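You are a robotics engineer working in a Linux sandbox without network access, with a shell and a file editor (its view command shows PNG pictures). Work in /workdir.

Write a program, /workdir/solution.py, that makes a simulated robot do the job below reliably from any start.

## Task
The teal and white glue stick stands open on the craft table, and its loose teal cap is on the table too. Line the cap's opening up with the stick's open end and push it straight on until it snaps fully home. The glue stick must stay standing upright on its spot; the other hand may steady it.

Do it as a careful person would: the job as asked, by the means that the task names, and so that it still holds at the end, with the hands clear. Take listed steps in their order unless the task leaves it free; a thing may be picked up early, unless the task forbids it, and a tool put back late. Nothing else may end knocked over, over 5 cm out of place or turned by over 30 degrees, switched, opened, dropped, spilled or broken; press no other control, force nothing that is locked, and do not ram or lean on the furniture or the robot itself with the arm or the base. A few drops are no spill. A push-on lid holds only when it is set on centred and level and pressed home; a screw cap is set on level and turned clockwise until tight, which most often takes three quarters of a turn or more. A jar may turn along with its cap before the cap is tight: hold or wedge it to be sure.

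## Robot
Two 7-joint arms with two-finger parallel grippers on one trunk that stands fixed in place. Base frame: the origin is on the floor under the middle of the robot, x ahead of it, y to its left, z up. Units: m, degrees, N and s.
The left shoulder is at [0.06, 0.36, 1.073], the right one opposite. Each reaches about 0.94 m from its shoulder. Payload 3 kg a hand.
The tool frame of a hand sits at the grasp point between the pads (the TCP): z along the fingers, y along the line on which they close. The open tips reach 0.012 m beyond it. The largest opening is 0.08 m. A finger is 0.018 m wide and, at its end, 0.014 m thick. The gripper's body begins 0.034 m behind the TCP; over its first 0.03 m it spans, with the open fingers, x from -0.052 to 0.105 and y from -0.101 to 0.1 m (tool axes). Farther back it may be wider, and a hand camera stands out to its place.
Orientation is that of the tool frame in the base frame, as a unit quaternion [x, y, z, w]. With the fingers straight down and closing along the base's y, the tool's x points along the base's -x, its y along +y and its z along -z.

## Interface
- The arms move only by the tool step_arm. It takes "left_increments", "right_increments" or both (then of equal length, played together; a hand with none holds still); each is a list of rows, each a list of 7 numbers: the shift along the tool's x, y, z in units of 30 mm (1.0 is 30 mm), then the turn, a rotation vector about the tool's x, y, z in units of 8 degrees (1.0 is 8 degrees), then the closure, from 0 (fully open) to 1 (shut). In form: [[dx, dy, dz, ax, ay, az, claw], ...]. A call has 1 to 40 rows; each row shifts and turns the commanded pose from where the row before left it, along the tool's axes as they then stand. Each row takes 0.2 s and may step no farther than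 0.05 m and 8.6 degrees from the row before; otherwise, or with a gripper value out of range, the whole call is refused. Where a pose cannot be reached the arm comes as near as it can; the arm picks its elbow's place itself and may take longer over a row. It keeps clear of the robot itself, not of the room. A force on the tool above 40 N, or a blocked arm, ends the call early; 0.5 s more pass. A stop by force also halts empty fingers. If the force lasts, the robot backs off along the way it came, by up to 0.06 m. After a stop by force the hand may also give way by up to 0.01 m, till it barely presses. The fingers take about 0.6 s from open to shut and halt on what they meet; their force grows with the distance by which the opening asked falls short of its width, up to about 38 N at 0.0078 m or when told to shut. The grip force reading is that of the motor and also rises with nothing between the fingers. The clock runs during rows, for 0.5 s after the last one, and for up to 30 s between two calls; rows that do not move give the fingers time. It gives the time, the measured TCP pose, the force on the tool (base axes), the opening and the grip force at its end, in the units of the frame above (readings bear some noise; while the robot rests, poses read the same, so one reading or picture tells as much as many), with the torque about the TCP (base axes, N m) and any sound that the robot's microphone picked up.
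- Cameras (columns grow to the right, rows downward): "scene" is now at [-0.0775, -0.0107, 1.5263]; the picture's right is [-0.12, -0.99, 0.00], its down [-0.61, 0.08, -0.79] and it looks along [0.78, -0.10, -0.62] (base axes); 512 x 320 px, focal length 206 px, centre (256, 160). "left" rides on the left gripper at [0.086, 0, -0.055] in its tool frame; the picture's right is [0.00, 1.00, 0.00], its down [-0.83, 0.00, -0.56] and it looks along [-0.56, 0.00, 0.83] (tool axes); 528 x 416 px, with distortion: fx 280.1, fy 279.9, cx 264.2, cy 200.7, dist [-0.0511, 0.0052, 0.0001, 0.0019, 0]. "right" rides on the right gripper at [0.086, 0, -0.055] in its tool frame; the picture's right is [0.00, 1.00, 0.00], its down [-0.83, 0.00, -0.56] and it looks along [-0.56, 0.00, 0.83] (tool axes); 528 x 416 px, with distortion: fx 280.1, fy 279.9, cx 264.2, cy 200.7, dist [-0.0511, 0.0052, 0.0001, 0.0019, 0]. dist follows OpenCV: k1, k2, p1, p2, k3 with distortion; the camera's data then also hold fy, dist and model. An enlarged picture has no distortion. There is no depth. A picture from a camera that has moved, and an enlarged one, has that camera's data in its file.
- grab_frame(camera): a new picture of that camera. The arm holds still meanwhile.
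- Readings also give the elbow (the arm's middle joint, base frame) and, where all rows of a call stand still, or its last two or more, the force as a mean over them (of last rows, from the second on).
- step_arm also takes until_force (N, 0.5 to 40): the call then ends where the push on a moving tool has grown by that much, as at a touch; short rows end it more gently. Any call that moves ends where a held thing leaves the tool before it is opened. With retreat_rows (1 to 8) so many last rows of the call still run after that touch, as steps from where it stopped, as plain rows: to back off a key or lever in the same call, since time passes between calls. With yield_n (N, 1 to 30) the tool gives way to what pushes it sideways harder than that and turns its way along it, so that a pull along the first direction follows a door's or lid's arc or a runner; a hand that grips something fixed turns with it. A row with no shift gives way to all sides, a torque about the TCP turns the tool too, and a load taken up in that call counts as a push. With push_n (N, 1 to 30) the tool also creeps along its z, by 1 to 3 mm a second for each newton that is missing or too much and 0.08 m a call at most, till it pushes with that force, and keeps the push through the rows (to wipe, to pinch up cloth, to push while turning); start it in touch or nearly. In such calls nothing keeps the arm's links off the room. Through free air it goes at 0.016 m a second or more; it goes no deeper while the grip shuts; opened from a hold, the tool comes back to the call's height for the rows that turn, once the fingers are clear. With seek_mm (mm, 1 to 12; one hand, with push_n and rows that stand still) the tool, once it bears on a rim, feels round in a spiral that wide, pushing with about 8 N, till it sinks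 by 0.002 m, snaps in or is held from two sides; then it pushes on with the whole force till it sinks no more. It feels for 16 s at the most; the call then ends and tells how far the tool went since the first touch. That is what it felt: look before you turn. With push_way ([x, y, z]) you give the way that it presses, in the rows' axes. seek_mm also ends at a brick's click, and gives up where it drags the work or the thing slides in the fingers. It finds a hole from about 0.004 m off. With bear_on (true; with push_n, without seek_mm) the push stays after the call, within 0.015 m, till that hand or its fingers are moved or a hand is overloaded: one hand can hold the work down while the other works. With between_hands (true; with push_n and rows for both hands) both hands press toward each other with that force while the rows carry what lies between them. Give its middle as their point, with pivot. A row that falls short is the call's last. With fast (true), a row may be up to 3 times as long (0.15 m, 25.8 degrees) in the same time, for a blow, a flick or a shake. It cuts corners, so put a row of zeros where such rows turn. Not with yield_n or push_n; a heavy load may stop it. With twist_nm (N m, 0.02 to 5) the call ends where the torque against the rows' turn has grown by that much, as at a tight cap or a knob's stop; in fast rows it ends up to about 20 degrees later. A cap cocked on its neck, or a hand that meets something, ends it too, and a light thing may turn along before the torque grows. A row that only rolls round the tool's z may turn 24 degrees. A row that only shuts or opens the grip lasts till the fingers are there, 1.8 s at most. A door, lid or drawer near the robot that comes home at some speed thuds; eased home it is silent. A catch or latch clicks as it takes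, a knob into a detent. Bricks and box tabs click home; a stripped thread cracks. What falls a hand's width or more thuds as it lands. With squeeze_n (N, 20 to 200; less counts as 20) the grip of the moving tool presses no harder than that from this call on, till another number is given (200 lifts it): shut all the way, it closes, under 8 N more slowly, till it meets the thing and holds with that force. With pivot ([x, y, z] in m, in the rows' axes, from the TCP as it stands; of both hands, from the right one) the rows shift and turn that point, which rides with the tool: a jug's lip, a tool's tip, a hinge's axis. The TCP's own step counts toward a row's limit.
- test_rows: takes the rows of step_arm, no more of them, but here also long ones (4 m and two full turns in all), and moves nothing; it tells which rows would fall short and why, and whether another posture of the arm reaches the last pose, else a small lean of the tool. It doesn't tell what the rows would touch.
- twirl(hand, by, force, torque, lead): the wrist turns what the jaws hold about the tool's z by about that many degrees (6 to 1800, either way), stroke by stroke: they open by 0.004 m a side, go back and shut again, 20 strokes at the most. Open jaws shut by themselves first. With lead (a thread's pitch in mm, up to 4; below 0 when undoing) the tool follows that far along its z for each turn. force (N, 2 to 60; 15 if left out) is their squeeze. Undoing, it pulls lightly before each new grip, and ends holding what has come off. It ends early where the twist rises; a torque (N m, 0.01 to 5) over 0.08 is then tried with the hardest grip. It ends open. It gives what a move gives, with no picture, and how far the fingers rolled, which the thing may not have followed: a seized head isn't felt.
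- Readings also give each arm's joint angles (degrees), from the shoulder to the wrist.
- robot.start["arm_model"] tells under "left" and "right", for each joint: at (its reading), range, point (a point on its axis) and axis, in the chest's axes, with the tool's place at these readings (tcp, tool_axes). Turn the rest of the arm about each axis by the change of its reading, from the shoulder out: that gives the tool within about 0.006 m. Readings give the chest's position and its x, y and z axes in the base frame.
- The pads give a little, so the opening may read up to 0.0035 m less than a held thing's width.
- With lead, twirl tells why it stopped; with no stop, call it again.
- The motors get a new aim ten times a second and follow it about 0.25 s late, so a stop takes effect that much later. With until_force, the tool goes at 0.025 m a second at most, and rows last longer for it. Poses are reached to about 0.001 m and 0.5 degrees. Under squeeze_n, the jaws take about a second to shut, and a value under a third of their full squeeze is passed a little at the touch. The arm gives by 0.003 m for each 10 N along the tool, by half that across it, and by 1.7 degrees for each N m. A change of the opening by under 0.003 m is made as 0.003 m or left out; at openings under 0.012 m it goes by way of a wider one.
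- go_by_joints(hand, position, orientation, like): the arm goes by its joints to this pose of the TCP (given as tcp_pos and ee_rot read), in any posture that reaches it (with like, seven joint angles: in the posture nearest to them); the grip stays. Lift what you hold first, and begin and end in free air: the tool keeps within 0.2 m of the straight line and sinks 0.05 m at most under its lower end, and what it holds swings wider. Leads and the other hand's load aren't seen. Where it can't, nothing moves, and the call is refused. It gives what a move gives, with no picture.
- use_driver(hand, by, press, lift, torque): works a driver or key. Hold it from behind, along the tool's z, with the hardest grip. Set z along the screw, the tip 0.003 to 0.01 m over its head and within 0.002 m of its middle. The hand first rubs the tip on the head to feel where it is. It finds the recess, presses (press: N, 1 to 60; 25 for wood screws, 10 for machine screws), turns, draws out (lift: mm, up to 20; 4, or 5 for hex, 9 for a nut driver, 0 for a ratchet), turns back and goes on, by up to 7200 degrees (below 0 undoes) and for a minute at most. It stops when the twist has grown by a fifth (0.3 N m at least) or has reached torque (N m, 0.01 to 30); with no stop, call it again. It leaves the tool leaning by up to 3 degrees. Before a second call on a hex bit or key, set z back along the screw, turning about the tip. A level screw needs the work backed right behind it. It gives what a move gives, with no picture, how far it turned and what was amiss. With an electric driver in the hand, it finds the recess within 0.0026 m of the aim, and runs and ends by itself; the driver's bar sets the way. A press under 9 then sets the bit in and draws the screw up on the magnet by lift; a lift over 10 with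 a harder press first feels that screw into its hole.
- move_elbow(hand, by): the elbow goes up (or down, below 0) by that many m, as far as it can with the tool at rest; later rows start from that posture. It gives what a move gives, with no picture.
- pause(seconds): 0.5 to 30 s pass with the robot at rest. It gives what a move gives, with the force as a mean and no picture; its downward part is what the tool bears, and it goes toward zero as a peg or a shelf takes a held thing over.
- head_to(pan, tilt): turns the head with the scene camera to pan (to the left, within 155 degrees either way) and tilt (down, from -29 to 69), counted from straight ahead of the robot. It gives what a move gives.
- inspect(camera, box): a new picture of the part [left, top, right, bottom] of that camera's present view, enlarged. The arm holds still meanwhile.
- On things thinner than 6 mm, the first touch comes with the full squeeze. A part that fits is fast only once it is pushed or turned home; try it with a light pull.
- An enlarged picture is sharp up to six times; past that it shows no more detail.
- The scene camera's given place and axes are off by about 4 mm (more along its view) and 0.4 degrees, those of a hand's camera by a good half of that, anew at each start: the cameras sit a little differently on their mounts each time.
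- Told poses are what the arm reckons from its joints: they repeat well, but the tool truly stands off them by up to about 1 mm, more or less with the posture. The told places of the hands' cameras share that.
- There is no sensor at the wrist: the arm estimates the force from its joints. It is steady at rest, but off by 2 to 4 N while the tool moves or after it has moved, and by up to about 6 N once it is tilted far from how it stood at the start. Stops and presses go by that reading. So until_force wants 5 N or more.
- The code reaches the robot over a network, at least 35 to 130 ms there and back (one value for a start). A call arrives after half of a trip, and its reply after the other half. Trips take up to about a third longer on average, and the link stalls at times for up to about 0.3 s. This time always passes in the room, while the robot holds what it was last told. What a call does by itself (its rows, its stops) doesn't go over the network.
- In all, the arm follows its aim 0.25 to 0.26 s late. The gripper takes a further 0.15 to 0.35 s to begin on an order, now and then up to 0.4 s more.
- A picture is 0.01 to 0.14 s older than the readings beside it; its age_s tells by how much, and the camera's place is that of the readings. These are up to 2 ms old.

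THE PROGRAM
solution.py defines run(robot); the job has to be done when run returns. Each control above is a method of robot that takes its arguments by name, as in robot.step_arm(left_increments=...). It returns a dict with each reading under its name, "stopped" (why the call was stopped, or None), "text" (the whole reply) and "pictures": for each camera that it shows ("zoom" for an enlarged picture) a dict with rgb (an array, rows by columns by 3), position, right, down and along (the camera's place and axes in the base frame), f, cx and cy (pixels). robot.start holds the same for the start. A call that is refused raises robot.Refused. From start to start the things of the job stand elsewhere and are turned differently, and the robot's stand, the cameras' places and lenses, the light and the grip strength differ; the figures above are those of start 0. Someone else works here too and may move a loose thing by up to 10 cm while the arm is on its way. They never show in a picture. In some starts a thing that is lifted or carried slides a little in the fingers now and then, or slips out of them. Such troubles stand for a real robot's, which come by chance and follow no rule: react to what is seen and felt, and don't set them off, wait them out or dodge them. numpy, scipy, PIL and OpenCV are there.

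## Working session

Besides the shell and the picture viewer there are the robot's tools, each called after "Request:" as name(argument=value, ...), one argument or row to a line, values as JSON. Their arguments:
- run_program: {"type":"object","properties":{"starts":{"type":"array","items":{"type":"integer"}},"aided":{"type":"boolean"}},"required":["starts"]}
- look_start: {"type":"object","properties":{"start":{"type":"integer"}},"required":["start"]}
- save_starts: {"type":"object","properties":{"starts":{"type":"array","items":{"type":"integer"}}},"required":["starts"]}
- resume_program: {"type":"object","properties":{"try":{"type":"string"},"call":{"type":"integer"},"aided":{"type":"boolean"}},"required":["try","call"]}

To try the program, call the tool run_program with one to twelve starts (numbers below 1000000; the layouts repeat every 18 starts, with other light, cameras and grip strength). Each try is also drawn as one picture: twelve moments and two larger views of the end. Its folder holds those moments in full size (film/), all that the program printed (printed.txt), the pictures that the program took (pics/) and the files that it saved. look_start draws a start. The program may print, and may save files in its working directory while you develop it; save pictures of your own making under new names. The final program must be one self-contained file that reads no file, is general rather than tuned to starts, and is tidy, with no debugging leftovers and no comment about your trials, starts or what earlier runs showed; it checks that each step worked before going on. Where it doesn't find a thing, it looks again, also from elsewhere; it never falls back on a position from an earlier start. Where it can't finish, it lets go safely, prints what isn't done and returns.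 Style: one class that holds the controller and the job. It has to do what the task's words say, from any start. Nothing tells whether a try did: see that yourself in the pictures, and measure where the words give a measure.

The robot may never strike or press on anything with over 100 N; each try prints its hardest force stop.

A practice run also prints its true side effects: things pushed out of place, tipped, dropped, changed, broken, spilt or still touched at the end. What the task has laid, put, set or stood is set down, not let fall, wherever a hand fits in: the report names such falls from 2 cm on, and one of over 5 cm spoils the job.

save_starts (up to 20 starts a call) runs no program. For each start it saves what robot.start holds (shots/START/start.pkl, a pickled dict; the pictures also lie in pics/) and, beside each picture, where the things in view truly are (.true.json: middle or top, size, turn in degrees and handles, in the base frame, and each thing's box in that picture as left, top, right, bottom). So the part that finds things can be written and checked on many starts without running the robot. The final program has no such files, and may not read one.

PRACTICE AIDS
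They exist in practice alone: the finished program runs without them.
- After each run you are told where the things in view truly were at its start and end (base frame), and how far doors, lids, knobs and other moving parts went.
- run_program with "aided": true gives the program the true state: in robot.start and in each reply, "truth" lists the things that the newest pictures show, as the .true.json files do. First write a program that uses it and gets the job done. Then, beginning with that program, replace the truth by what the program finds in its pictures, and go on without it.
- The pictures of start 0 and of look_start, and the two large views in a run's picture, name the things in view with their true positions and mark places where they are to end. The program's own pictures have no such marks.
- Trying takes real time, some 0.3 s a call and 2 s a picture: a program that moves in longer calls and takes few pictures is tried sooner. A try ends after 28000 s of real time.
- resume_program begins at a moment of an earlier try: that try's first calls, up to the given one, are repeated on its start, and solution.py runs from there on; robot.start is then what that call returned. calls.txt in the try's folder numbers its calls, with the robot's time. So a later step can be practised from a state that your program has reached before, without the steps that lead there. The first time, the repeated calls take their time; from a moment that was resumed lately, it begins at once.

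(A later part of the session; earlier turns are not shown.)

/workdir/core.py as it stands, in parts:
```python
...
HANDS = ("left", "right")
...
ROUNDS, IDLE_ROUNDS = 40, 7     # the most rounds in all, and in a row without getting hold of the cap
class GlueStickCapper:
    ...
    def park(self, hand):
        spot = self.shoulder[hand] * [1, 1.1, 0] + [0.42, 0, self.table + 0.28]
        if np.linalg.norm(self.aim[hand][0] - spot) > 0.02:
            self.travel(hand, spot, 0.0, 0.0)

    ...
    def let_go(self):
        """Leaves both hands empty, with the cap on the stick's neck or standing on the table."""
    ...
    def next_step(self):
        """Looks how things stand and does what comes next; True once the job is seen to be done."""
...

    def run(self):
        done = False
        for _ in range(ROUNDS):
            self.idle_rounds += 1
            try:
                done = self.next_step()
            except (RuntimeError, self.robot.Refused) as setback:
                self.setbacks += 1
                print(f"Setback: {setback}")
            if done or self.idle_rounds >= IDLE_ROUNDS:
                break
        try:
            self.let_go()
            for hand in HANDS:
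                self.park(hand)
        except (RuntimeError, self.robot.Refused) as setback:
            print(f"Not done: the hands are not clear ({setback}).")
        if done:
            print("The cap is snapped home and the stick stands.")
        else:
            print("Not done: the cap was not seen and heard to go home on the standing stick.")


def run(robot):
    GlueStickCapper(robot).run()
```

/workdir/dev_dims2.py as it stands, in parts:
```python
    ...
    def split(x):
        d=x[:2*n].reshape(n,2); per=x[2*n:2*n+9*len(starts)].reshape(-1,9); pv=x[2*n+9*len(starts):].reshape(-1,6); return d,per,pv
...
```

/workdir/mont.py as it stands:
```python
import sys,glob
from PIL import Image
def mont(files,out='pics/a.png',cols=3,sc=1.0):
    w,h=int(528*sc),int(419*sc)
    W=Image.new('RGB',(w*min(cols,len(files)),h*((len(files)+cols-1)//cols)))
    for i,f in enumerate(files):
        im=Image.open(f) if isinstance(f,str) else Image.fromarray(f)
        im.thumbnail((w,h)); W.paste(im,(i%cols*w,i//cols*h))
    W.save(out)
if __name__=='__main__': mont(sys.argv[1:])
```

```bash
cd /workdir; python3 - <<'EOF'
s=open('core.py').read()
old=s[s.index("    def run(self):"):s.index("        if done:\n")]
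new='''    def run(self):
        done, faults = False, (RuntimeError, cv2.error, np.linalg.LinAlgError, self.robot.Refused)
        for _ in range(ROUNDS):
            self.idle_rounds += 1
            try:
                done = self.next_step()
            except faults as setback:
                self.setbacks += 1
                print(f"Setback: {setback}")
            if done or self.idle_rounds >= IDLE_ROUNDS:
                break
        try:
            self.let_go()
            for hand in HANDS:
                self.park(hand)
        except faults as setback:
            print(f"Not done: the hands are not clear ({setback}).")
'''
s=s.replace(old,new); open('core.py','w').write(s)
EOF
cp core.py solution.py; python3 -c "import solution; print('ok')"; grep -nE 'open\(|pickle|truth|import |print\(' solution.py; grep -c '^class ' solution.py; awk 'length>120' solution.py | wc -l; grep -nE '#' solution.py | grep -v -- '-----' | cut -c1-150
python3 -c "
import random; random.seed(20261230)
L=list(range(18)); random.shuffle(L)
S=[18*random.randrange(4000,55000)+l for l in L]+[18*random.randrange(4000,55000)+random.randrange(18) for _ in range(6)]
print(S[:12],[s%18 for s in S[:12]]); print(S[12:],[s%18 for s in S[12:]])"
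```

```text
ok
2:from types import SimpleNamespace
4:import cv2
5:import numpy as np
6:from scipy import ndimage
7:from scipy.spatial.transform import Rotation
1021:                print(f"Setback: {setback}")
1029:            print(f"Not done: the hands are not clear ({setback}).")
1031:            print("The cap is snapped home and the stick stands.")
1033:            print("Not done: the cap was not seen and heard to go home on the standing stick.")
1
0
12:# Turned profiles, from the foot up: radius, height, colour of the face that follows.
23:TABLE_HEIGHT = 0.76     # nominal; measured again in every close look
24:CELL = 0.005            # of the map of the table top
27:# The hand, in its tool frame. Boxes are (low corner, high corner).
32:    [(-0.024, -0.104, -0.060), (0.024, 0.104, -0.034)],     # body, front
33:    [(-0.032, -0.104, -0.130), (0.032, 0.104, -0.060)],     # body, rear
34:    [(-0.052, -0.017, -0.082), (-0.028, 0.017, -0.043)],    # box on the back
35:    [(0.073, -0.013, -0.084), (0.110, 0.013, -0.049)],      # camera
36:    [(0.030, -0.006, -0.100), (0.085, 0.006, -0.068)],      # camera strut
37:    [(-0.011, -0.048, -0.034), (0.011, 0.048, -0.012)],     # finger roots, half open
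38:    [(-0.009, -0.036, -0.012), (0.009, 0.036, 0.012)]])     # finger tips, half open
42:GRIP_HEIGHT = 0.019     # of the TCP over the cap's rim
43:CARRY_HEIGHT = 0.044    # of the TCP over the table, away from the stick
44:TRAVEL_HEIGHT = 0.115   # of the TCP over the table; a held cap clears the stick
45:HOVER = 0.025           # of the cap's rim over the neck while both are measured
47:TILTS = np.arange(-45.0, 31, 5)     # the hand clears the table at these
48:TURNS = np.arange(-100.0, 191, 10)  # the wrist's range, inward from straight away from the shoulder
49:# Close looks in order of preference, as (turn, tilt).
51:# Aims for successive touches on the neck, as (ahead, sideways), with a fresh look before each group.
54:ROUNDS, IDLE_ROUNDS = 40, 7     # the most rounds in all, and in a row without getting hold of the cap
79:        self.doubts = []        # places where a close look did not bear out a cap
80:        self.approach = None    # how a hand last brought the cap to the stick
[459576, 914757, 579383, 844155, 410296, 864524, 624199, 942715, 577018, 480945, 495278, 324862] [0, 15, 17, 9, 4, 2, 13, 1, 10, 3, 8, 16]
[104249, 117426, 193946, 494033, 552661, 424590, 526935, 677205, 193565, 774236, 699162, 129962] [11, 12, 14, 5, 7, 6, 3, 9, 11, 2, 6, 2]
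```

Request:
run_program(
  starts=[459576,914757,579383,844155,410296,864524,624199,942715,577018,480945,495278,324862],
  aided=false,
)

```text
start 459576: the program ran to its end; ended at 103 s after 82 calls; force stops 0; side effects: none; picture: runs/017_start459576/film.png
truly, at the start (base frame, m): teal glue stick middle [0.65, -0.119, 0.796], turned 94.0 degrees; teal glue stick knob middle [0.65, -0.119, 0.767], turned to -0.0 degrees (shut 0.0, open 540.0)
truly, at the end (base frame, m): teal glue stick middle [0.65, -0.119, 0.796], turned 95.0 degrees; glue stick cap middle [0.65, -0.119, 0.836], turned -98.0 degrees; teal glue stick knob middle [0.65, -0.119, 0.767], turned to -0.0 degrees (shut 0.0, open 540.0)
truly, parts that move: teal glue stick knob turns from 0 (shut) to 540 (open) degrees: -0 at the start, -0 to -0 on the way, -0 at the end; middle table drawer slides from 0 (shut) to 320 (open) mm: 0 at the start, 0 to 0 on the way, 0 at the end; right table drawer slides from 0 (shut) to 320 (open) mm: 0 at the start, 0 to 0 on the way, 0 at the end
Setback: the right hand was stopped on its way: stopped in row 7 (right hand): the held thing left the tool; the commanded pose is now the measured one
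The cap is snapped home and the stick stands.

start 914757: the program ran to its end; ended at 92 s after 78 calls; force stops 0; side effects: none; picture: runs/017_start914757/film.png
truly, at the start (base frame, m): teal glue stick middle [0.848, -0.102, 0.796], turned -104.0 degrees; glue stick cap middle [0.78, -0.05, 0.773], turned -90.0 degrees
truly, at the end (base frame, m): teal glue stick middle [0.848, -0.102, 0.796], turned -103.0 degrees
truly, parts that move: teal glue stick knob turns from 0 (shut) to 540 (open) degrees: -0 at the start, -0 to -0 on the way, -0 at the end; middle table drawer slides from 0 (shut) to 320 (open) mm: 0 at the start, 0 to 0 on the way, 0 at the end; right table drawer slides from 0 (shut) to 320 (open) mm: 0 at the start, 0 to 0 on the way, 0 at the end; orange clamp grip turns from 0 (shut) to 32 (open) degrees: -0 at the start, -0 to -0 on the way, -0 at the end; pencil button slides from 0 (shut) to 2 (open) mm: -0 at the start, -0 to -0 on the way, -0 at the end
Setback: the right hand was stopped on its way: stopped in row 7 (right hand): the held thing left the tool; the commanded pose is now the measured one
The cap is snapped home and the stick stands.

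start 579383: the program ran to its end; ended at 57 s after 41 calls; force stops 0; side effects: none; picture: runs/017_start579383/film.png
truly, at the start (base frame, m): teal glue stick middle [0.827, 0.264, 0.796], turned 5.0 degrees; glue stick cap middle [0.73, -0.05, 0.773], turned -90.0 degrees; lamp head middle [0.884, 0.407, 1.208], turned to 0.0 degrees (shut 0.0, open 45.0); red mechanical pencil middle [0.954, -0.137, 0.764], turned 114.0 degrees; folded white sheet middle [0.914, 0.038, 0.762], its own corners [[0.967, 0.151, 0.76], [1.007, -0.052, 0.76], [1.006, -0.054, 0.761], [0.963, 0.152, 0.761]], 52% lying open; middle table drawer middle [0.72, 0.05, 0.66], slid to 0.0 (shut 0.0, open 0.32); slit weaving sheet middle [0.95, -0.325, 0.761], its own corners [[0.805, -0.216, 0.76], [0.799, -0.426, 0.76], [1.095, -0.434, 0.76], [1.101, -0.224, 0.76]], 100% lying open
truly, at the end (base frame, m): teal glue stick middle [0.827, 0.264, 0.796], turned 5.0 degrees; glue stick cap middle [0.827, 0.264, 0.836], turned -66.0 degrees; lamp head middle [0.884, 0.407, 1.208], turned to 0.0 degrees (shut 0.0, open 45.0)
truly, parts that move: lamp head turns from 0 (shut) to 45 (open) degrees: 0 at the start, 0 to 0 on the way, 0 at the end; middle table drawer slides from 0 (shut) to 320 (open) mm: 0 at the start, 0 to 0 on the way, 0 at the end; teal glue stick knob turns from 0 (shut) to 540 (open) degrees: -0 at the start, -0 to -0 on the way, -0 at the end; right table drawer slides from 0 (shut) to 320 (open) mm: 0 at the start, 0 to 0 on the way, 0 at the end; left table drawer slides from 0 (shut) to 320 (open) mm: -0 at the start, -0 to -0 on the way, -0 at the end
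The cap is snapped home and the stick stands.

start 844155: the program ran to its end; ended at 55 s after 38 calls; force stops 0; side effects: none; picture: runs/017_start844155/film.png
truly, at the start (base frame, m): teal glue stick middle [0.751, 0.152, 0.796], turned 75.0 degrees; glue stick cap middle [0.78, -0.15, 0.773], turned -90.0 degrees; teal glue stick knob middle [0.751, 0.152, 0.767], turned to -0.0 degrees (shut 0.0, open 540.0); lamp head middle [0.934, 0.307, 1.208], turned to 0.0 degrees (shut 0.0, open 45.0); green paper offcut middle [0.885, 0.225, 0.761], its own corners [[0.865, 0.254, 0.761], [0.895, 0.191, 0.762], [0.906, 0.196, 0.762], [0.876, 0.259, 0.761]], 100% lying open; left table drawer middle [0.77, 0.44, 0.66], slid to -0.0 (shut 0.0, open 0.32)
truly, at the end (base frame, m): teal glue stick middle [0.751, 0.151, 0.796], turned 75.0 degrees; glue stick cap middle [0.751, 0.151, 0.836], turned -69.0 degrees
truly, parts that move: teal glue stick knob turns from 0 (shut) to 540 (open) degrees: -0 at the start, -0 to -0 on the way, -0 at the end; lamp head turns from 0 (shut) to 45 (open) degrees: 0 at the start, 0 to 0 on the way, 0 at the end; left table drawer slides from 0 (shut) to 320 (open) mm: -0 at the start, -0 to -0 on the way, -0 at the end; middle table drawer slides from 0 (shut) to 320 (open) mm: 0 at the start, 0 to 0 on the way, 0 at the end; pencil button slides from 0 (shut) to 2 (open) mm: -0 at the start, -0 to -0 on the way, -0 at the end; right table drawer slides from 0 (shut) to 320 (open) mm: 0 at the start, 0 to 0 on the way, 0 at the end
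The cap is snapped home and the stick stands.

start 410296: the program ran to its end; ended at 55 s after 42 calls; force stops 0; side effects: none; picture: runs/017_start410296/film.png
truly, at the start (base frame, m): teal glue stick middle [0.812, 0.077, 0.796], turned -108.0 degrees; teal glue stick knob middle [0.812, 0.077, 0.767], turned to -0.0 degrees (shut 0.0, open 540.0); glue stick cap middle [0.78, -0.15, 0.773], turned -90.0 degrees
truly, at the end (base frame, m): teal glue stick middle [0.812, 0.077, 0.796], turned -108.0 degrees
truly, parts that move: teal glue stick knob turns from 0 (shut) to 540 (open) degrees: -0 at the start, -0 to -0 on the way, -0 at the end; middle table drawer slides from 0 (shut) to 320 (open) mm: 0 at the start, 0 to 0 on the way, 0 at the end; right table drawer slides from 0 (shut) to 320 (open) mm: 0 at the start, 0 to 0 on the way, 0 at the end
The cap is snapped home and the stick stands.

start 864524: the program ran to its end; ended at 82 s after 67 calls; force stops 0; side effects: none; picture: runs/017_start864524/film.png
truly, at the start (base frame, m): teal glue stick middle [0.633, 0.131, 0.796], turned -20.0 degrees; teal glue stick knob middle [0.633, 0.131, 0.767], turned to -0.0 degrees (shut 0.0, open 540.0); green paper offcut middle [0.885, 0.275, 0.761], its own corners [[0.865, 0.304, 0.761], [0.895, 0.241, 0.762], [0.905, 0.246, 0.762], [0.876, 0.309, 0.761]], 100% lying open; lamp head middle [0.934, 0.357, 1.208], turned to 0.0 degrees (shut 0.0, open 45.0); glue stick cap middle [0.78, -0.1, 0.773], turned -90.0 degrees; pink paper offcut middle [0.935, 0.285, 0.761], its own corners [[0.941, 0.313, 0.761], [0.913, 0.266, 0.761], [0.93, 0.256, 0.761], [0.957, 0.304, 0.761]], 100%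 lying open; pink woven strip middle [0.925, 0.415, 0.76], its own corners [[0.904, 0.495, 0.76], [0.921, 0.333, 0.76], [0.946, 0.336, 0.76], [0.929, 0.497, 0.76]], 100% lying open; orange woven strip middle [0.955, 0.418, 0.761], its own corners [[0.934, 0.5, 0.761], [0.951, 0.335, 0.761], [0.976, 0.337, 0.761], [0.959, 0.502, 0.761]], 100% lying open; purple paper offcut middle [0.995, 0.262, 0.761], its own corners [[0.971, 0.261, 0.761], [1.013, 0.246, 0.762], [1.019, 0.263, 0.762], [0.977, 0.278, 0.761]], 100% lying open
truly, at the end (base frame, m): teal glue stick middle [0.633, 0.132, 0.796], turned -20.0 degrees; glue stick cap middle [0.633, 0.132, 0.836], turned -69.0 degrees; teal glue stick knob middle [0.633, 0.132, 0.767], turned to -0.0 degrees (shut 0.0, open 540.0)
truly, parts that move: teal glue stick knob turns from 0 (shut) to 540 (open) degrees: -0 at the start, -0 to -0 on the way, -0 at the end; lamp head turns from 0 (shut) to 45 (open) degrees: 0 at the start, 0 to 0 on the way, 0 at the end; middle table drawer slides from 0 (shut) to 320 (open) mm: 0 at the start, 0 to 0 on the way, 0 at the end; right table drawer slides from 0 (shut) to 320 (open) mm: 0 at the start, 0 to 0 on the way, 0 at the end; left table drawer slides from 0 (shut) to 320 (open) mm: -0 at the start, -0 to -0 on the way, -0 at the end
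The cap is snapped home and the stick stands.

start 624199: the program ran to its end; ended at 93 s after 63 calls; force stops 0; side effects: none; picture: runs/017_start624199/film.png
truly, at the start (base frame, m): teal glue stick middle [0.841, 0.292, 0.796], turned 61.0 degrees; glue stick cap middle [0.78, -0.1, 0.773], turned -90.0 degrees
truly, at the end (base frame, m): teal glue stick middle [0.841, 0.292, 0.796], turned 62.0 degrees; glue stick cap middle [0.841, 0.292, 0.836], turned -64.0 degrees
truly, parts that move: middle table drawer slides from 0 (shut) to 320 (open) mm: 0 at the start, 0 to 0 on the way, 0 at the end; teal glue stick knob turns from 0 (shut) to 540 (open) degrees: -0 at the start, -0 to -0 on the way, -0 at the end; right table drawer slides from 0 (shut) to 320 (open) mm: 0 at the start, 0 to 0 on the way, 0 at the end; left table drawer slides from 0 (shut) to 320 (open) mm: -0 at the start, -0 to -0 on the way, -0 at the end; lamp head turns from 0 (shut) to 45 (open) degrees: 0 at the start, 0 to 0 on the way, 0 at the end
Setback: the left hand was stopped on its way: stopped in row 12 (left hand): the held thing left the tool; the commanded pose is now the measured one
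The cap is snapped home and the stick stands.

start 942715: the program ran to its end; ended at 55 s after 41 calls; force stops 0; side effects: none; picture: runs/017_start942715/film.png
truly, at the start (base frame, m): teal glue stick middle [0.733, -0.073, 0.796], turned 22.0 degrees; teal glue stick knob middle [0.733, -0.073, 0.767], turned to -0.0 degrees (shut 0.0, open 540.0); glue stick cap middle [0.78, -0.1, 0.773], turned -90.0 degrees
truly, at the end (base frame, m): teal glue stick middle [0.732, -0.073, 0.796], turned 22.0 degrees
truly, parts that move: teal glue stick knob turns from 0 (shut) to 540 (open) degrees: -0 at the start, -0 to -0 on the way, -0 at the end; middle table drawer slides from 0 (shut) to 320 (open) mm: 0 at the start, 0 to 0 on the way, 0 at the end; right table drawer slides from 0 (shut) to 320 (open) mm: 0 at the start, 0 to 0 on the way, 0 at the end
The cap is snapped home and the stick stands.

start 577018: the program ran to its end; ended at 53 s after 38 calls; force stops 0; side effects: none; picture: runs/017_start577018/film.png
truly, at the start (base frame, m): teal glue stick middle [0.813, 0.104, 0.796], turned -175.0 degrees; glue stick cap middle [0.78, -0.15, 0.773], turned -90.0 degrees
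truly, at the end (base frame, m): teal glue stick middle [0.813, 0.104, 0.796], turned -175.0 degrees
truly, parts that move: middle table drawer slides from 0 (shut) to 320 (open) mm: 0 at the start, 0 to 0 on the way, 0 at the end; teal glue stick knob turns from 0 (shut) to 540 (open) degrees: -0 at the start, -0 to -0 on the way, -0 at the end; right table drawer slides from 0 (shut) to 320 (open) mm: 0 at the start, 0 to 0 on the way, 0 at the end; left table drawer slides from 0 (shut) to 320 (open) mm: -0 at the start, -0 to -0 on the way, -0 at the end; lamp head turns from 0 (shut) to 45 (open) degrees: 0 at the start, 0 to 0 on the way, 0 at the end
The cap is snapped home and the stick stands.

start 480945: the program ran to its end; ended at 56 s after 38 calls; force stops 0; side effects: none; picture: runs/017_start480945/film.png
truly, at the start (base frame, m): teal glue stick middle [0.794, 0.344, 0.796], turned -89.0 degrees; glue stick cap middle [0.78, -0.1, 0.773], turned -90.0 degrees; middle table drawer middle [0.77, 0.0, 0.66], slid to 0.0 (shut 0.0, open 0.32); folded white sheet middle [0.964, -0.012, 0.762], its own corners [[1.017, 0.101, 0.76], [1.057, -0.102, 0.76], [1.056, -0.104, 0.761], [1.013, 0.102, 0.761]], 52% lying open; teal glue stick knob middle [0.794, 0.344, 0.767], turned to -0.0 degrees (shut 0.0, open 540.0)
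truly, at the end (base frame, m): teal glue stick middle [0.794, 0.344, 0.796], turned -89.0 degrees; glue stick cap middle [0.794, 0.344, 0.836], turned -59.0 degrees; teal glue stick knob middle [0.794, 0.344, 0.767], turned to -0.0 degrees (shut 0.0, open 540.0)
truly, parts that move: middle table drawer slides from 0 (shut) to 320 (open) mm: 0 at the start, 0 to 0 on the way, 0 at the end; teal glue stick knob turns from 0 (shut) to 540 (open) degrees: -0 at the start, -0 to -0 on the way, -0 at the end; right table drawer slides from 0 (shut) to 320 (open) mm: 0 at the start, 0 to 0 on the way, 0 at the end; left table drawer slides from 0 (shut) to 320 (open) mm: -0 at the start, -0 to -0 on the way, -0 at the end; lamp head turns from 0 (shut) to 45 (open) degrees: 0 at the start, 0 to 0 on the way, 0 at the end
The cap is snapped home and the stick stands.

start 495278: the program ran to its end; ended at 147 s after 112 calls; force stops 0; side effects: none; picture: runs/017_start495278/film.png
truly, at the start (base frame, m): teal glue stick middle [0.887, 0.17, 0.796], turned -170.0 degrees; glue stick cap middle [0.78, -0.15, 0.773], turned -90.0 degrees
truly, at the end (base frame, m): teal glue stick middle [0.886, 0.17, 0.796], turned -169.0 degrees
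truly, parts that move: middle table drawer slides from 0 (shut) to 320 (open) mm: 0 at the start, 0 to 0 on the way, 0 at the end; teal glue stick knob turns from 0 (shut) to 540 (open) degrees: -0 at the start, -0 to -0 on the way, -0 at the end; right table drawer slides from 0 (shut) to 320 (open) mm: 0 at the start, 0 to 0 on the way, 0 at the end; lamp head turns from 0 (shut) to 45 (open) degrees: 0 at the start, 0 to 0 on the way, 0 at the end; left table drawer slides from 0 (shut) to 320 (open) mm: -0 at the start, -0 to -0 on the way, -0 at the end
The cap is snapped home and the stick stands.

start 324862: the program ran to its end; ended at 59 s after 45 calls; force stops 0; side effects: none; picture: runs/017_start324862/film.png
truly, at the start (base frame, m): teal glue stick middle [0.707, 0.269, 0.796], turned -83.0 degrees; glue stick cap middle [0.73, -0.05, 0.773], turned -90.0 degrees; teal glue stick knob middle [0.707, 0.269, 0.767], turned to -0.0 degrees (shut 0.0, open 540.0)
truly, at the end (base frame, m): teal glue stick middle [0.707, 0.269, 0.796], turned -83.0 degrees; glue stick cap middle [0.707, 0.269, 0.836], turned -67.0 degrees; teal glue stick knob middle [0.707, 0.269, 0.767], turned to -0.0 degrees (shut 0.0, open 540.0); lamp head middle [0.884, 0.407, 1.208], turned to 0.0 degrees (shut 0.0, open 45.0)
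truly, parts that move: teal glue stick knob turns from 0 (shut) to 540 (open) degrees: -0 at the start, -0 to -0 on the way, -0 at the end; middle table drawer slides from 0 (shut) to 320 (open) mm: 0 at the start, 0 to 0 on the way, 0 at the end; right table drawer slides from 0 (shut) to 320 (open) mm: 0 at the start, 0 to 0 on the way, 0 at the end; left table drawer slides from 0 (shut) to 320 (open) mm: -0 at the start, -0 to -0 on the way, -0 at the end; lamp head turns from 0 (shut) to 45 (open) degrees: 0 at the start, 0 to 0 on the way, 0 at the end
The cap is snapped home and the stick stands.
```

```bash
cd /workdir; cat > dev_end.py <<'EOF'
import sys,glob,cv2,numpy as np
from PIL import Image
from mont import mont
ims=[]
for d in sorted(glob.glob(f'runs/{sys.argv[1]}*')):
    f=sorted(glob.glob(d+'/pics/*_zoom.png'),key=lambda f:int(f.split('/')[-1].split('_')[0]))[-1]
    im=np.array(Image.open(f).convert('RGB')); cv2.putText(im,d.split('start')[1],(8,34),0,1.1,(255,255,0),2); ims.append(im)
mont(ims,out='pics/end_%s.png'%sys.argv[1],cols=4,sc=0.72)
EOF
python3 dev_end.py 017
```

```text
(no output)
```

View /workdir/pics/end_017.png

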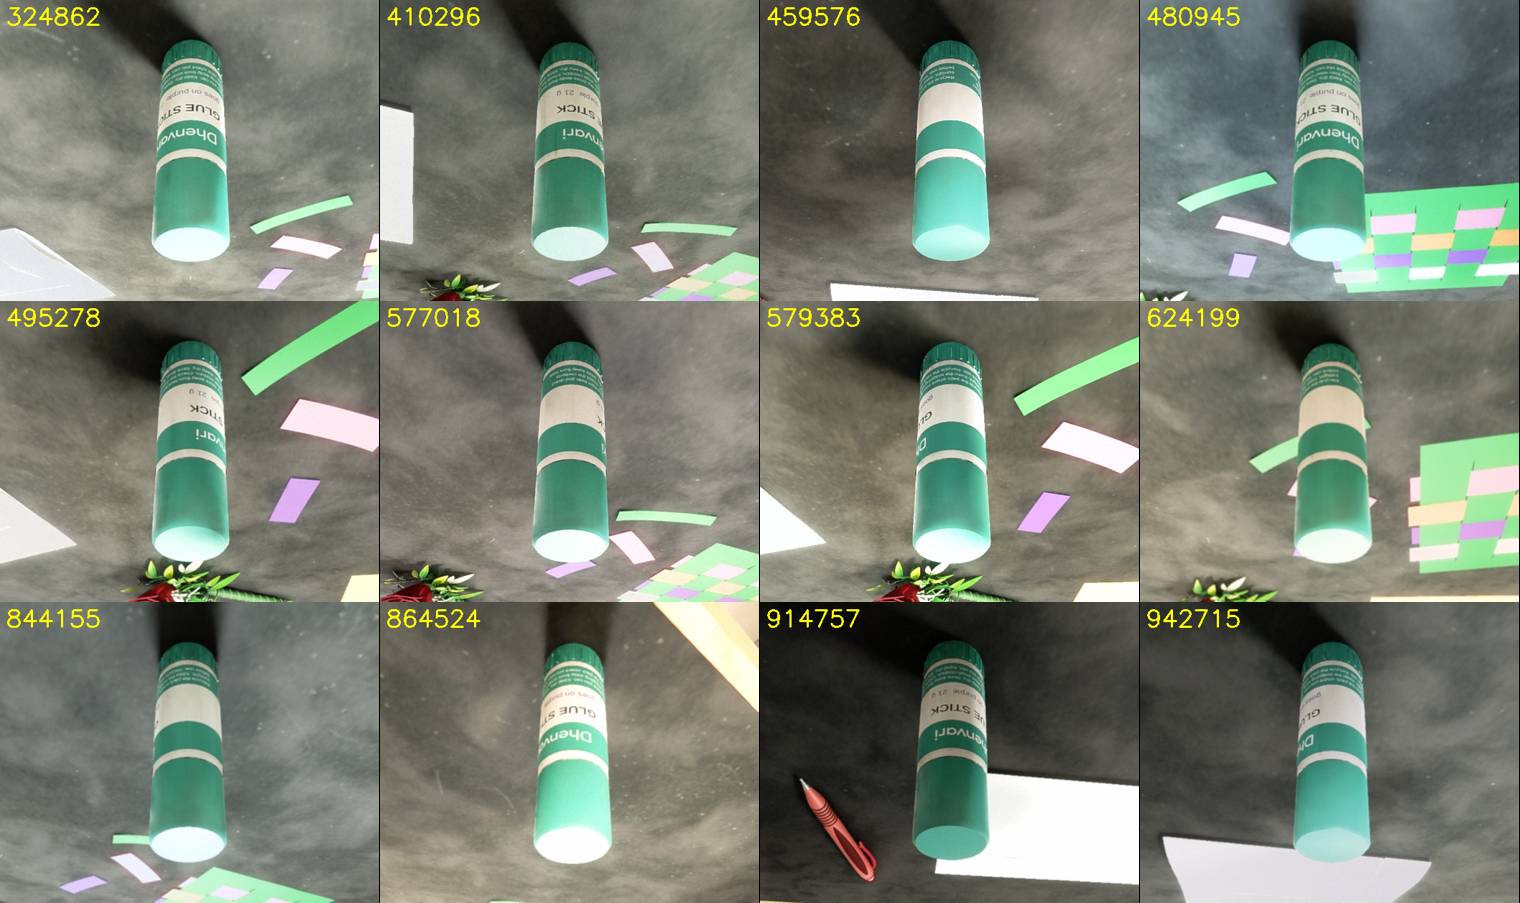

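View /workdir/runs/017_start495278/film.png

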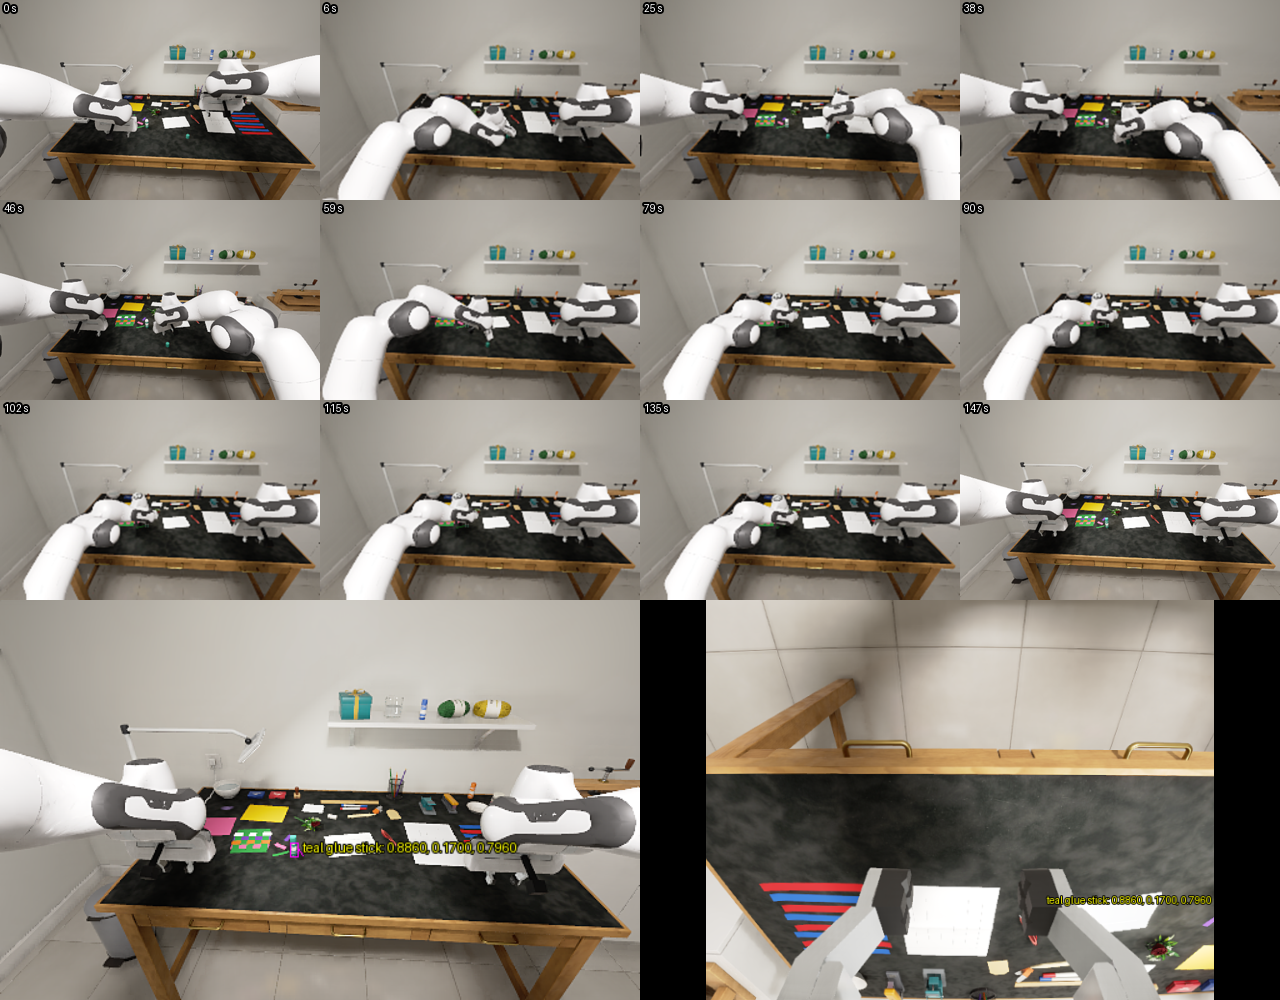

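Request:
run_program(
  starts=[104249,117426,193946,494033,552661,424590,526935,677205,193565,774236,699162,129962],
  aided=false,
)

```text
start 104249: the program ran to its end; ended at 108 s after 77 calls; force stops 0; side effects: none; picture: runs/018_start104249/film.png
truly, at the start (base frame, m): teal glue stick middle [0.646, -0.046, 0.796], turned 165.0 degrees; teal glue stick knob middle [0.646, -0.046, 0.767], turned to -0.0 degrees (shut 0.0, open 540.0); lamp head middle [0.884, 0.357, 1.208], turned to 0.0 degrees (shut 0.0, open 45.0); green paper offcut middle [0.835, 0.275, 0.761], its own corners [[0.815, 0.304, 0.761], [0.845, 0.241, 0.762], [0.855, 0.246, 0.762], [0.826, 0.309, 0.761]], 100% lying open; glue stick cap middle [0.73, -0.1, 0.773], turned -90.0 degrees; pink paper offcut middle [0.885, 0.285, 0.761], its own corners [[0.891, 0.313, 0.761], [0.863, 0.266, 0.761], [0.88, 0.256, 0.761], [0.907, 0.304, 0.761]], 100% lying open
truly, at the end (base frame, m): teal glue stick middle [0.646, -0.045, 0.796], turned 165.0 degrees; glue stick cap middle [0.646, -0.045, 0.836], turned -109.0 degrees; lamp head middle [0.884, 0.357, 1.208], turned to 0.0 degrees (shut 0.0, open 45.0)
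truly, parts that move: teal glue stick knob turns from 0 (shut) to 540 (open) degrees: -0 at the start, -0 to -0 on the way, -0 at the end; lamp head turns from 0 (shut) to 45 (open) degrees: 0 at the start, 0 to 0 on the way, 0 at the end; middle table drawer slides from 0 (shut) to 320 (open) mm: 0 at the start, 0 to 0 on the way, 0 at the end; right table drawer slides from 0 (shut) to 320 (open) mm: 0 at the start, 0 to 0 on the way, 0 at the end; pencil button slides from 0 (shut) to 2 (open) mm: -0 at the start, -0 to -0 on the way, -0 at the end
Setback: the right hand was stopped on its way: stopped in row 4 (right hand): the held thing left the tool; the commanded pose is now the measured one
The cap is snapped home and the stick stands.

start 117426: the program ran to its end; ended at 57 s after 46 calls; force stops 0; side effects: none; picture: runs/018_start117426/film.png
truly, at the start (base frame, m): teal glue stick middle [0.713, -0.082, 0.796], turned -8.0 degrees; teal glue stick knob middle [0.713, -0.082, 0.767], turned to -0.0 degrees (shut 0.0, open 540.0)
truly, at the end (base frame, m): teal glue stick middle [0.712, -0.082, 0.796], turned -8.0 degrees; glue stick cap middle [0.712, -0.082, 0.836], turned -82.0 degrees
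truly, parts that move: teal glue stick knob turns from 0 (shut) to 540 (open) degrees: -0 at the start, -0 to -0 on the way, -0 at the end; middle table drawer slides from 0 (shut) to 320 (open) mm: 0 at the start, 0 to 0 on the way, 0 at the end; right table drawer slides from 0 (shut) to 320 (open) mm: 0 at the start, 0 to 0 on the way, 0 at the end
The cap is snapped home and the stick stands.

start 193946: the program ran to its end; ended at 158 s after 106 calls; force stops 0; side effects: none; picture: runs/018_start193946/film.png
truly, at the start (base frame, m): teal glue stick middle [0.62, 0.156, 0.796], turned 73.0 degrees; teal glue stick knob middle [0.62, 0.156, 0.767], turned to -0.0 degrees (shut 0.0, open 540.0); lamp head middle [0.934, 0.307, 1.208], turned to 0.0 degrees (shut 0.0, open 45.0); glue stick cap middle [0.78, -0.15, 0.773], turned -90.0 degrees; green paper offcut middle [0.885, 0.225, 0.761], its own corners [[0.865, 0.254, 0.761], [0.895, 0.191, 0.762], [0.906, 0.196, 0.762], [0.876, 0.259, 0.761]], 100% lying open
truly, at the end (base frame, m): teal glue stick middle [0.62, 0.156, 0.796], turned 73.0 degrees; glue stick cap middle [0.62, 0.156, 0.836], turned -7.0 degrees; teal glue stick knob middle [0.62, 0.156, 0.767], turned to -0.0 degrees (shut 0.0, open 540.0)
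truly, parts that move: teal glue stick knob turns from 0 (shut) to 540 (open) degrees: -0 at the start, -0 to -0 on the way, -0 at the end; lamp head turns from 0 (shut) to 45 (open) degrees: 0 at the start, 0 to 0 on the way, 0 at the end; middle table drawer slides from 0 (shut) to 320 (open) mm: 0 at the start, 0 to 0 on the way, 0 at the end; right table drawer slides from 0 (shut) to 320 (open) mm: 0 at the start, 0 to 0 on the way, 0 at the end; left table drawer slides from 0 (shut) to 320 (open) mm: -0 at the start, -0 to -0 on the way, -0 at the end; pencil button slides from 0 (shut) to 2 (open) mm: -0 at the start, -0 to -0 on the way, -0 at the end
Setback: the right hand was stopped on its way: stopped in row 18 (right hand): the held thing left the tool; the commanded pose is now the measured one
The cap is snapped home and the stick stands.

start 494033: the program ran to its end; ended at 56 s after 42 calls; force stops 0; side effects: none; picture: runs/018_start494033/film.png
truly, at the start (base frame, m): teal glue stick middle [0.722, -0.057, 0.796], turned -135.0 degrees; green paper offcut middle [0.885, 0.325, 0.761], its own corners [[0.865, 0.354, 0.761], [0.895, 0.291, 0.762], [0.905, 0.296, 0.762], [0.876, 0.359, 0.761]], 100% lying open; teal glue stick knob middle [0.722, -0.057, 0.767], turned to -0.0 degrees (shut 0.0, open 540.0); glue stick cap middle [0.78, -0.05, 0.773], turned -90.0 degrees; pink paper offcut middle [0.935, 0.335, 0.761], its own corners [[0.941, 0.363, 0.761], [0.913, 0.316, 0.761], [0.93, 0.306, 0.761], [0.957, 0.354, 0.761]], 100% lying open
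truly, at the end (base frame, m): teal glue stick middle [0.722, -0.057, 0.796], turned -135.0 degrees
truly, parts that move: teal glue stick knob turns from 0 (shut) to 540 (open) degrees: -0 at the start, -0 to -0 on the way, -0 at the end; middle table drawer slides from 0 (shut) to 320 (open) mm: 0 at the start, 0 to 0 on the way, 0 at the end; right table drawer slides from 0 (shut) to 320 (open) mm: 0 at the start, 0 to 0 on the way, 0 at the end
The cap is snapped home and the stick stands.

start 552661: the program ran to its end; ended at 106 s after 71 calls; force stops 0; side effects: none; picture: runs/018_start552661/film.png
truly, at the start (base frame, m): teal glue stick middle [0.79, 0.226, 0.796], turned -160.0 degrees; glue stick cap middle [0.78, -0.1, 0.773], turned -90.0 degrees; teal glue stick knob middle [0.79, 0.226, 0.767], turned to -0.0 degrees (shut 0.0, open 540.0); lamp head middle [0.934, 0.357, 1.208], turned to 0.0 degrees (shut 0.0, open 45.0); green paper offcut middle [0.885, 0.275, 0.761], its own corners [[0.865, 0.304, 0.761], [0.895, 0.241, 0.762], [0.905, 0.246, 0.762], [0.876, 0.309, 0.761]], 100% lying open; middle table drawer middle [0.77, 0.0, 0.66], slid to 0.0 (shut 0.0, open 0.32)
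truly, at the end (base frame, m): teal glue stick middle [0.79, 0.226, 0.796], turned -160.0 degrees; glue stick cap middle [0.79, 0.226, 0.836], turned -69.0 degrees; teal glue stick knob middle [0.79, 0.226, 0.767], turned to -0.0 degrees (shut 0.0, open 540.0)
truly, parts that move: teal glue stick knob turns from 0 (shut) to 540 (open) degrees: -0 at the start, -0 to -0 on the way, -0 at the end; lamp head turns from 0 (shut) to 45 (open) degrees: 0 at the start, 0 to 0 on the way, 0 at the end; middle table drawer slides from 0 (shut) to 320 (open) mm: 0 at the start, 0 to 0 on the way, 0 at the end; right table drawer slides from 0 (shut) to 320 (open) mm: 0 at the start, 0 to 0 on the way, 0 at the end; left table drawer slides from 0 (shut) to 320 (open) mm: -0 at the start, -0 to -0 on the way, -0 at the end
Setback: the cap cannot be lined up with the stick in this grip
The cap is snapped home and the stick stands.

start 424590: the program ran to its end; ended at 92 s after 68 calls; force stops 0; side effects: none; picture: runs/018_start424590/film.png
truly, at the start (base frame, m): teal glue stick middle [0.816, 0.299, 0.796], turned -26.0 degrees
truly, at the end (base frame, m): teal glue stick middle [0.816, 0.299, 0.796], turned -26.0 degrees; glue stick cap middle [0.816, 0.299, 0.836], turned -64.0 degrees; teal glue stick knob middle [0.816, 0.299, 0.767], turned to -0.0 degrees (shut 0.0, open 540.0)
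truly, parts that move: middle table drawer slides from 0 (shut) to 320 (open) mm: 0 at the start, 0 to 0 on the way, 0 at the end; teal glue stick knob turns from 0 (shut) to 540 (open) degrees: -0 at the start, -0 to -0 on the way, -0 at the end; right table drawer slides from 0 (shut) to 320 (open) mm: 0 at the start, 0 to 0 on the way, 0 at the end; left table drawer slides from 0 (shut) to 320 (open) mm: -0 at the start, -0 to -0 on the way, -0 at the end; lamp head turns from 0 (shut) to 45 (open) degrees: 0 at the start, 0 to 0 on the way, 0 at the end
Setback: the left hand was stopped on its way: stopped in row 15 (left hand): the held thing left the tool; the commanded pose is now the measured one
The cap is snapped home and the stick stands.

start 526935: the program ran to its end; ended at 56 s after 39 calls; force stops 0; side effects: none; picture: runs/018_start526935/film.png
truly, at the start (base frame, m): teal glue stick middle [0.794, 0.344, 0.796], turned -89.0 degrees; glue stick cap middle [0.78, -0.1, 0.773], turned -90.0 degrees
truly, at the end (base frame, m): teal glue stick middle [0.794, 0.344, 0.796], turned -89.0 degrees; glue stick cap middle [0.794, 0.344, 0.836], turned -59.0 degrees; teal glue stick knob middle [0.794, 0.344, 0.767], turned to -0.0 degrees (shut 0.0, open 540.0)
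truly, parts that move: middle table drawer slides from 0 (shut) to 320 (open) mm: 0 at the start, 0 to 0 on the way, 0 at the end; teal glue stick knob turns from 0 (shut) to 540 (open) degrees: -0 at the start, -0 to -0 on the way, -0 at the end; right table drawer slides from 0 (shut) to 320 (open) mm: 0 at the start, 0 to 0 on the way, 0 at the end; left table drawer slides from 0 (shut) to 320 (open) mm: -0 at the start, -0 to -0 on the way, -0 at the end; lamp head turns from 0 (shut) to 45 (open) degrees: 0 at the start, 0 to 0 on the way, 0 at the end
The cap is snapped home and the stick stands.

start 677205: the program ran to its end; ended at 89 s after 74 calls; force stops 0; side effects: none; picture: runs/018_start677205/film.png
truly, at the start (base frame, m): teal glue stick middle [0.751, 0.152, 0.796], turned 75.0 degrees; glue stick cap middle [0.78, -0.15, 0.773], turned -90.0 degrees; lamp head middle [0.934, 0.307, 1.208], turned to 0.0 degrees (shut 0.0, open 45.0); teal glue stick knob middle [0.751, 0.152, 0.767], turned to -0.0 degrees (shut 0.0, open 540.0)
truly, at the end (base frame, m): teal glue stick middle [0.751, 0.152, 0.796], turned 75.0 degrees; glue stick cap middle [0.751, 0.152, 0.836], turned -70.0 degrees
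truly, parts that move: lamp head turns from 0 (shut) to 45 (open) degrees: 0 at the start, 0 to 0 on the way, 0 at the end; teal glue stick knob turns from 0 (shut) to 540 (open) degrees: -0 at the start, -0 to -0 on the way, -0 at the end; middle table drawer slides from 0 (shut) to 320 (open) mm: 0 at the start, 0 to 0 on the way, 0 at the end; right table drawer slides from 0 (shut) to 320 (open) mm: 0 at the start, 0 to 0 on the way, 0 at the end; left table drawer slides from 0 (shut) to 320 (open) mm: -0 at the start, -0 to -0 on the way, -0 at the end
The cap is snapped home and the stick stands.

start 193565: the program ran to its end; ended at 53 s after 42 calls; force stops 0; side effects: none; picture: runs/018_start193565/film.png
truly, at the start (base frame, m): teal glue stick middle [0.646, -0.046, 0.796], turned 165.0 degrees; glue stick cap middle [0.73, -0.1, 0.773], turned -90.0 degrees; teal glue stick knob middle [0.646, -0.046, 0.767], turned to -0.0 degrees (shut 0.0, open 540.0); green paper offcut middle [0.835, 0.275, 0.761], its own corners [[0.815, 0.304, 0.761], [0.845, 0.241, 0.762], [0.855, 0.246, 0.762], [0.826, 0.309, 0.761]], 100% lying open; pink paper offcut middle [0.885, 0.285, 0.761], its own corners [[0.891, 0.313, 0.761], [0.863, 0.266, 0.761], [0.88, 0.256, 0.761], [0.907, 0.304, 0.761]], 100% lying open
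truly, at the end (base frame, m): teal glue stick middle [0.645, -0.046, 0.796], turned 165.0 degrees; glue stick cap middle [0.645, -0.046, 0.836], turned -73.0 degrees; lamp head middle [0.884, 0.357, 1.208], turned to 0.0 degrees (shut 0.0, open 45.0)
truly, parts that move: teal glue stick knob turns from 0 (shut) to 540 (open) degrees: -0 at the start, -0 to -0 on the way, -0 at the end; middle table drawer slides from 0 (shut) to 320 (open) mm: 0 at the start, 0 to 0 on the way, 0 at the end; right table drawer slides from 0 (shut) to 320 (open) mm: 0 at the start, 0 to 0 on the way, 0 at the end; lamp head turns from 0 (shut) to 45 (open) degrees: 0 at the start, 0 to 0 on the way, 0 at the end
The cap is snapped home and the stick stands.

start 774236: the program ran to its end; ended at 90 s after 70 calls; force stops 0; side effects: none; picture: runs/018_start774236/film.png
truly, at the start (base frame, m): teal glue stick middle [0.633, 0.131, 0.796], turned -20.0 degrees; glue stick cap middle [0.78, -0.1, 0.773], turned -90.0 degrees; teal glue stick knob middle [0.633, 0.131, 0.767], turned to -0.0 degrees (shut 0.0, open 540.0); middle table drawer middle [0.77, 0.0, 0.66], slid to 0.0 (shut 0.0, open 0.32)
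truly, at the end (base frame, m): teal glue stick middle [0.632, 0.13, 0.796], turned -20.0 degrees; glue stick cap middle [0.632, 0.13, 0.836], turned -74.0 degrees; teal glue stick knob middle [0.632, 0.13, 0.767], turned to -0.0 degrees (shut 0.0, open 540.0)
truly, parts that move: teal glue stick knob turns from 0 (shut) to 540 (open) degrees: -0 at the start, -0 to -0 on the way, -0 at the end; middle table drawer slides from 0 (shut) to 320 (open) mm: 0 at the start, 0 to 0 on the way, 0 at the end; right table drawer slides from 0 (shut) to 320 (open) mm: 0 at the start, 0 to 0 on the way, 0 at the end; left table drawer slides from 0 (shut) to 320 (open) mm: -0 at the start, -0 to -0 on the way, -0 at the end
The cap is snapped home and the stick stands.

start 699162: the program ran to its end; ended at 59 s after 41 calls; force stops 0; side effects: none; picture: runs/018_start699162/film.png
truly, at the start (base frame, m): teal glue stick middle [0.816, 0.299, 0.796], turned -26.0 degrees; glue stick cap middle [0.78, -0.1, 0.773], turned -90.0 degrees; teal glue stick knob middle [0.816, 0.299, 0.767], turned to -0.0 degrees (shut 0.0, open 540.0)
truly, at the end (base frame, m): teal glue stick middle [0.816, 0.299, 0.796], turned -26.0 degrees; glue stick cap middle [0.816, 0.299, 0.836], turned -63.0 degrees; teal glue stick knob middle [0.816, 0.299, 0.767], turned to -0.0 degrees (shut 0.0, open 540.0)
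truly, parts that move: teal glue stick knob turns from 0 (shut) to 540 (open) degrees: -0 at the start, -0 to -0 on the way, -0 at the end; middle table drawer slides from 0 (shut) to 320 (open) mm: 0 at the start, 0 to 0 on the way, 0 at the end; right table drawer slides from 0 (shut) to 320 (open) mm: 0 at the start, 0 to 0 on the way, 0 at the end; left table drawer slides from 0 (shut) to 320 (open) mm: -0 at the start, -0 to -0 on the way, -0 at the end; lamp head turns from 0 (shut) to 45 (open) degrees: 0 at the start, 0 to 0 on the way, 0 at the end
The cap is snapped home and the stick stands.

start 129962: the program ran to its end; ended at 62 s after 47 calls; force stops 0; side effects: none; picture: runs/018_start129962/film.png
truly, at the start (base frame, m): teal glue stick middle [0.633, 0.131, 0.796], turned -20.0 degrees; glue stick cap middle [0.78, -0.1, 0.773], turned -90.0 degrees; teal glue stick knob middle [0.633, 0.131, 0.767], turned to -0.0 degrees (shut 0.0, open 540.0); lamp head middle [0.934, 0.357, 1.208], turned to 0.0 degrees (shut 0.0, open 45.0)
truly, at the end (base frame, m): teal glue stick middle [0.633, 0.131, 0.796], turned -20.0 degrees; glue stick cap middle [0.633, 0.131, 0.836], turned -70.0 degrees; teal glue stick knob middle [0.633, 0.131, 0.767], turned to -0.0 degrees (shut 0.0, open 540.0)
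truly, parts that move: teal glue stick knob turns from 0 (shut) to 540 (open) degrees: -0 at the start, -0 to -0 on the way, -0 at the end; lamp head turns from 0 (shut) to 45 (open) degrees: 0 at the start, 0 to 0 on the way, 0 at the end; middle table drawer slides from 0 (shut) to 320 (open) mm: 0 at the start, 0 to 0 on the way, 0 at the end; right table drawer slides from 0 (shut) to 320 (open) mm: 0 at the start, 0 to 0 on the way, 0 at the end; left table drawer slides from 0 (shut) to 320 (open) mm: -0 at the start, -0 to -0 on the way, -0 at the end
The cap is snapped home and the stick stands.
```

```bash
cd /workdir; python3 dev_end.py 018; cmp core.py solution.py && cmp solution.py runs/018_start129962/solution.py && cmp solution.py runs/017_start459576/solution.py && echo same; grep -c 'left the tool' runs/01[78]*/printed.txt | grep -v ':0'; grep -L 'snapped home' runs/01[78]*/printed.txt; grep -h Setback runs/01[78]*/printed.txt | grep -v 'left the tool'
```

```text
same
runs/017_start459576/printed.txt:1
runs/017_start624199/printed.txt:1
runs/017_start914757/printed.txt:1
runs/018_start104249/printed.txt:1
runs/018_start193946/printed.txt:1
runs/018_start424590/printed.txt:1
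Setback: the cap cannot be lined up with the stick in this grip
```

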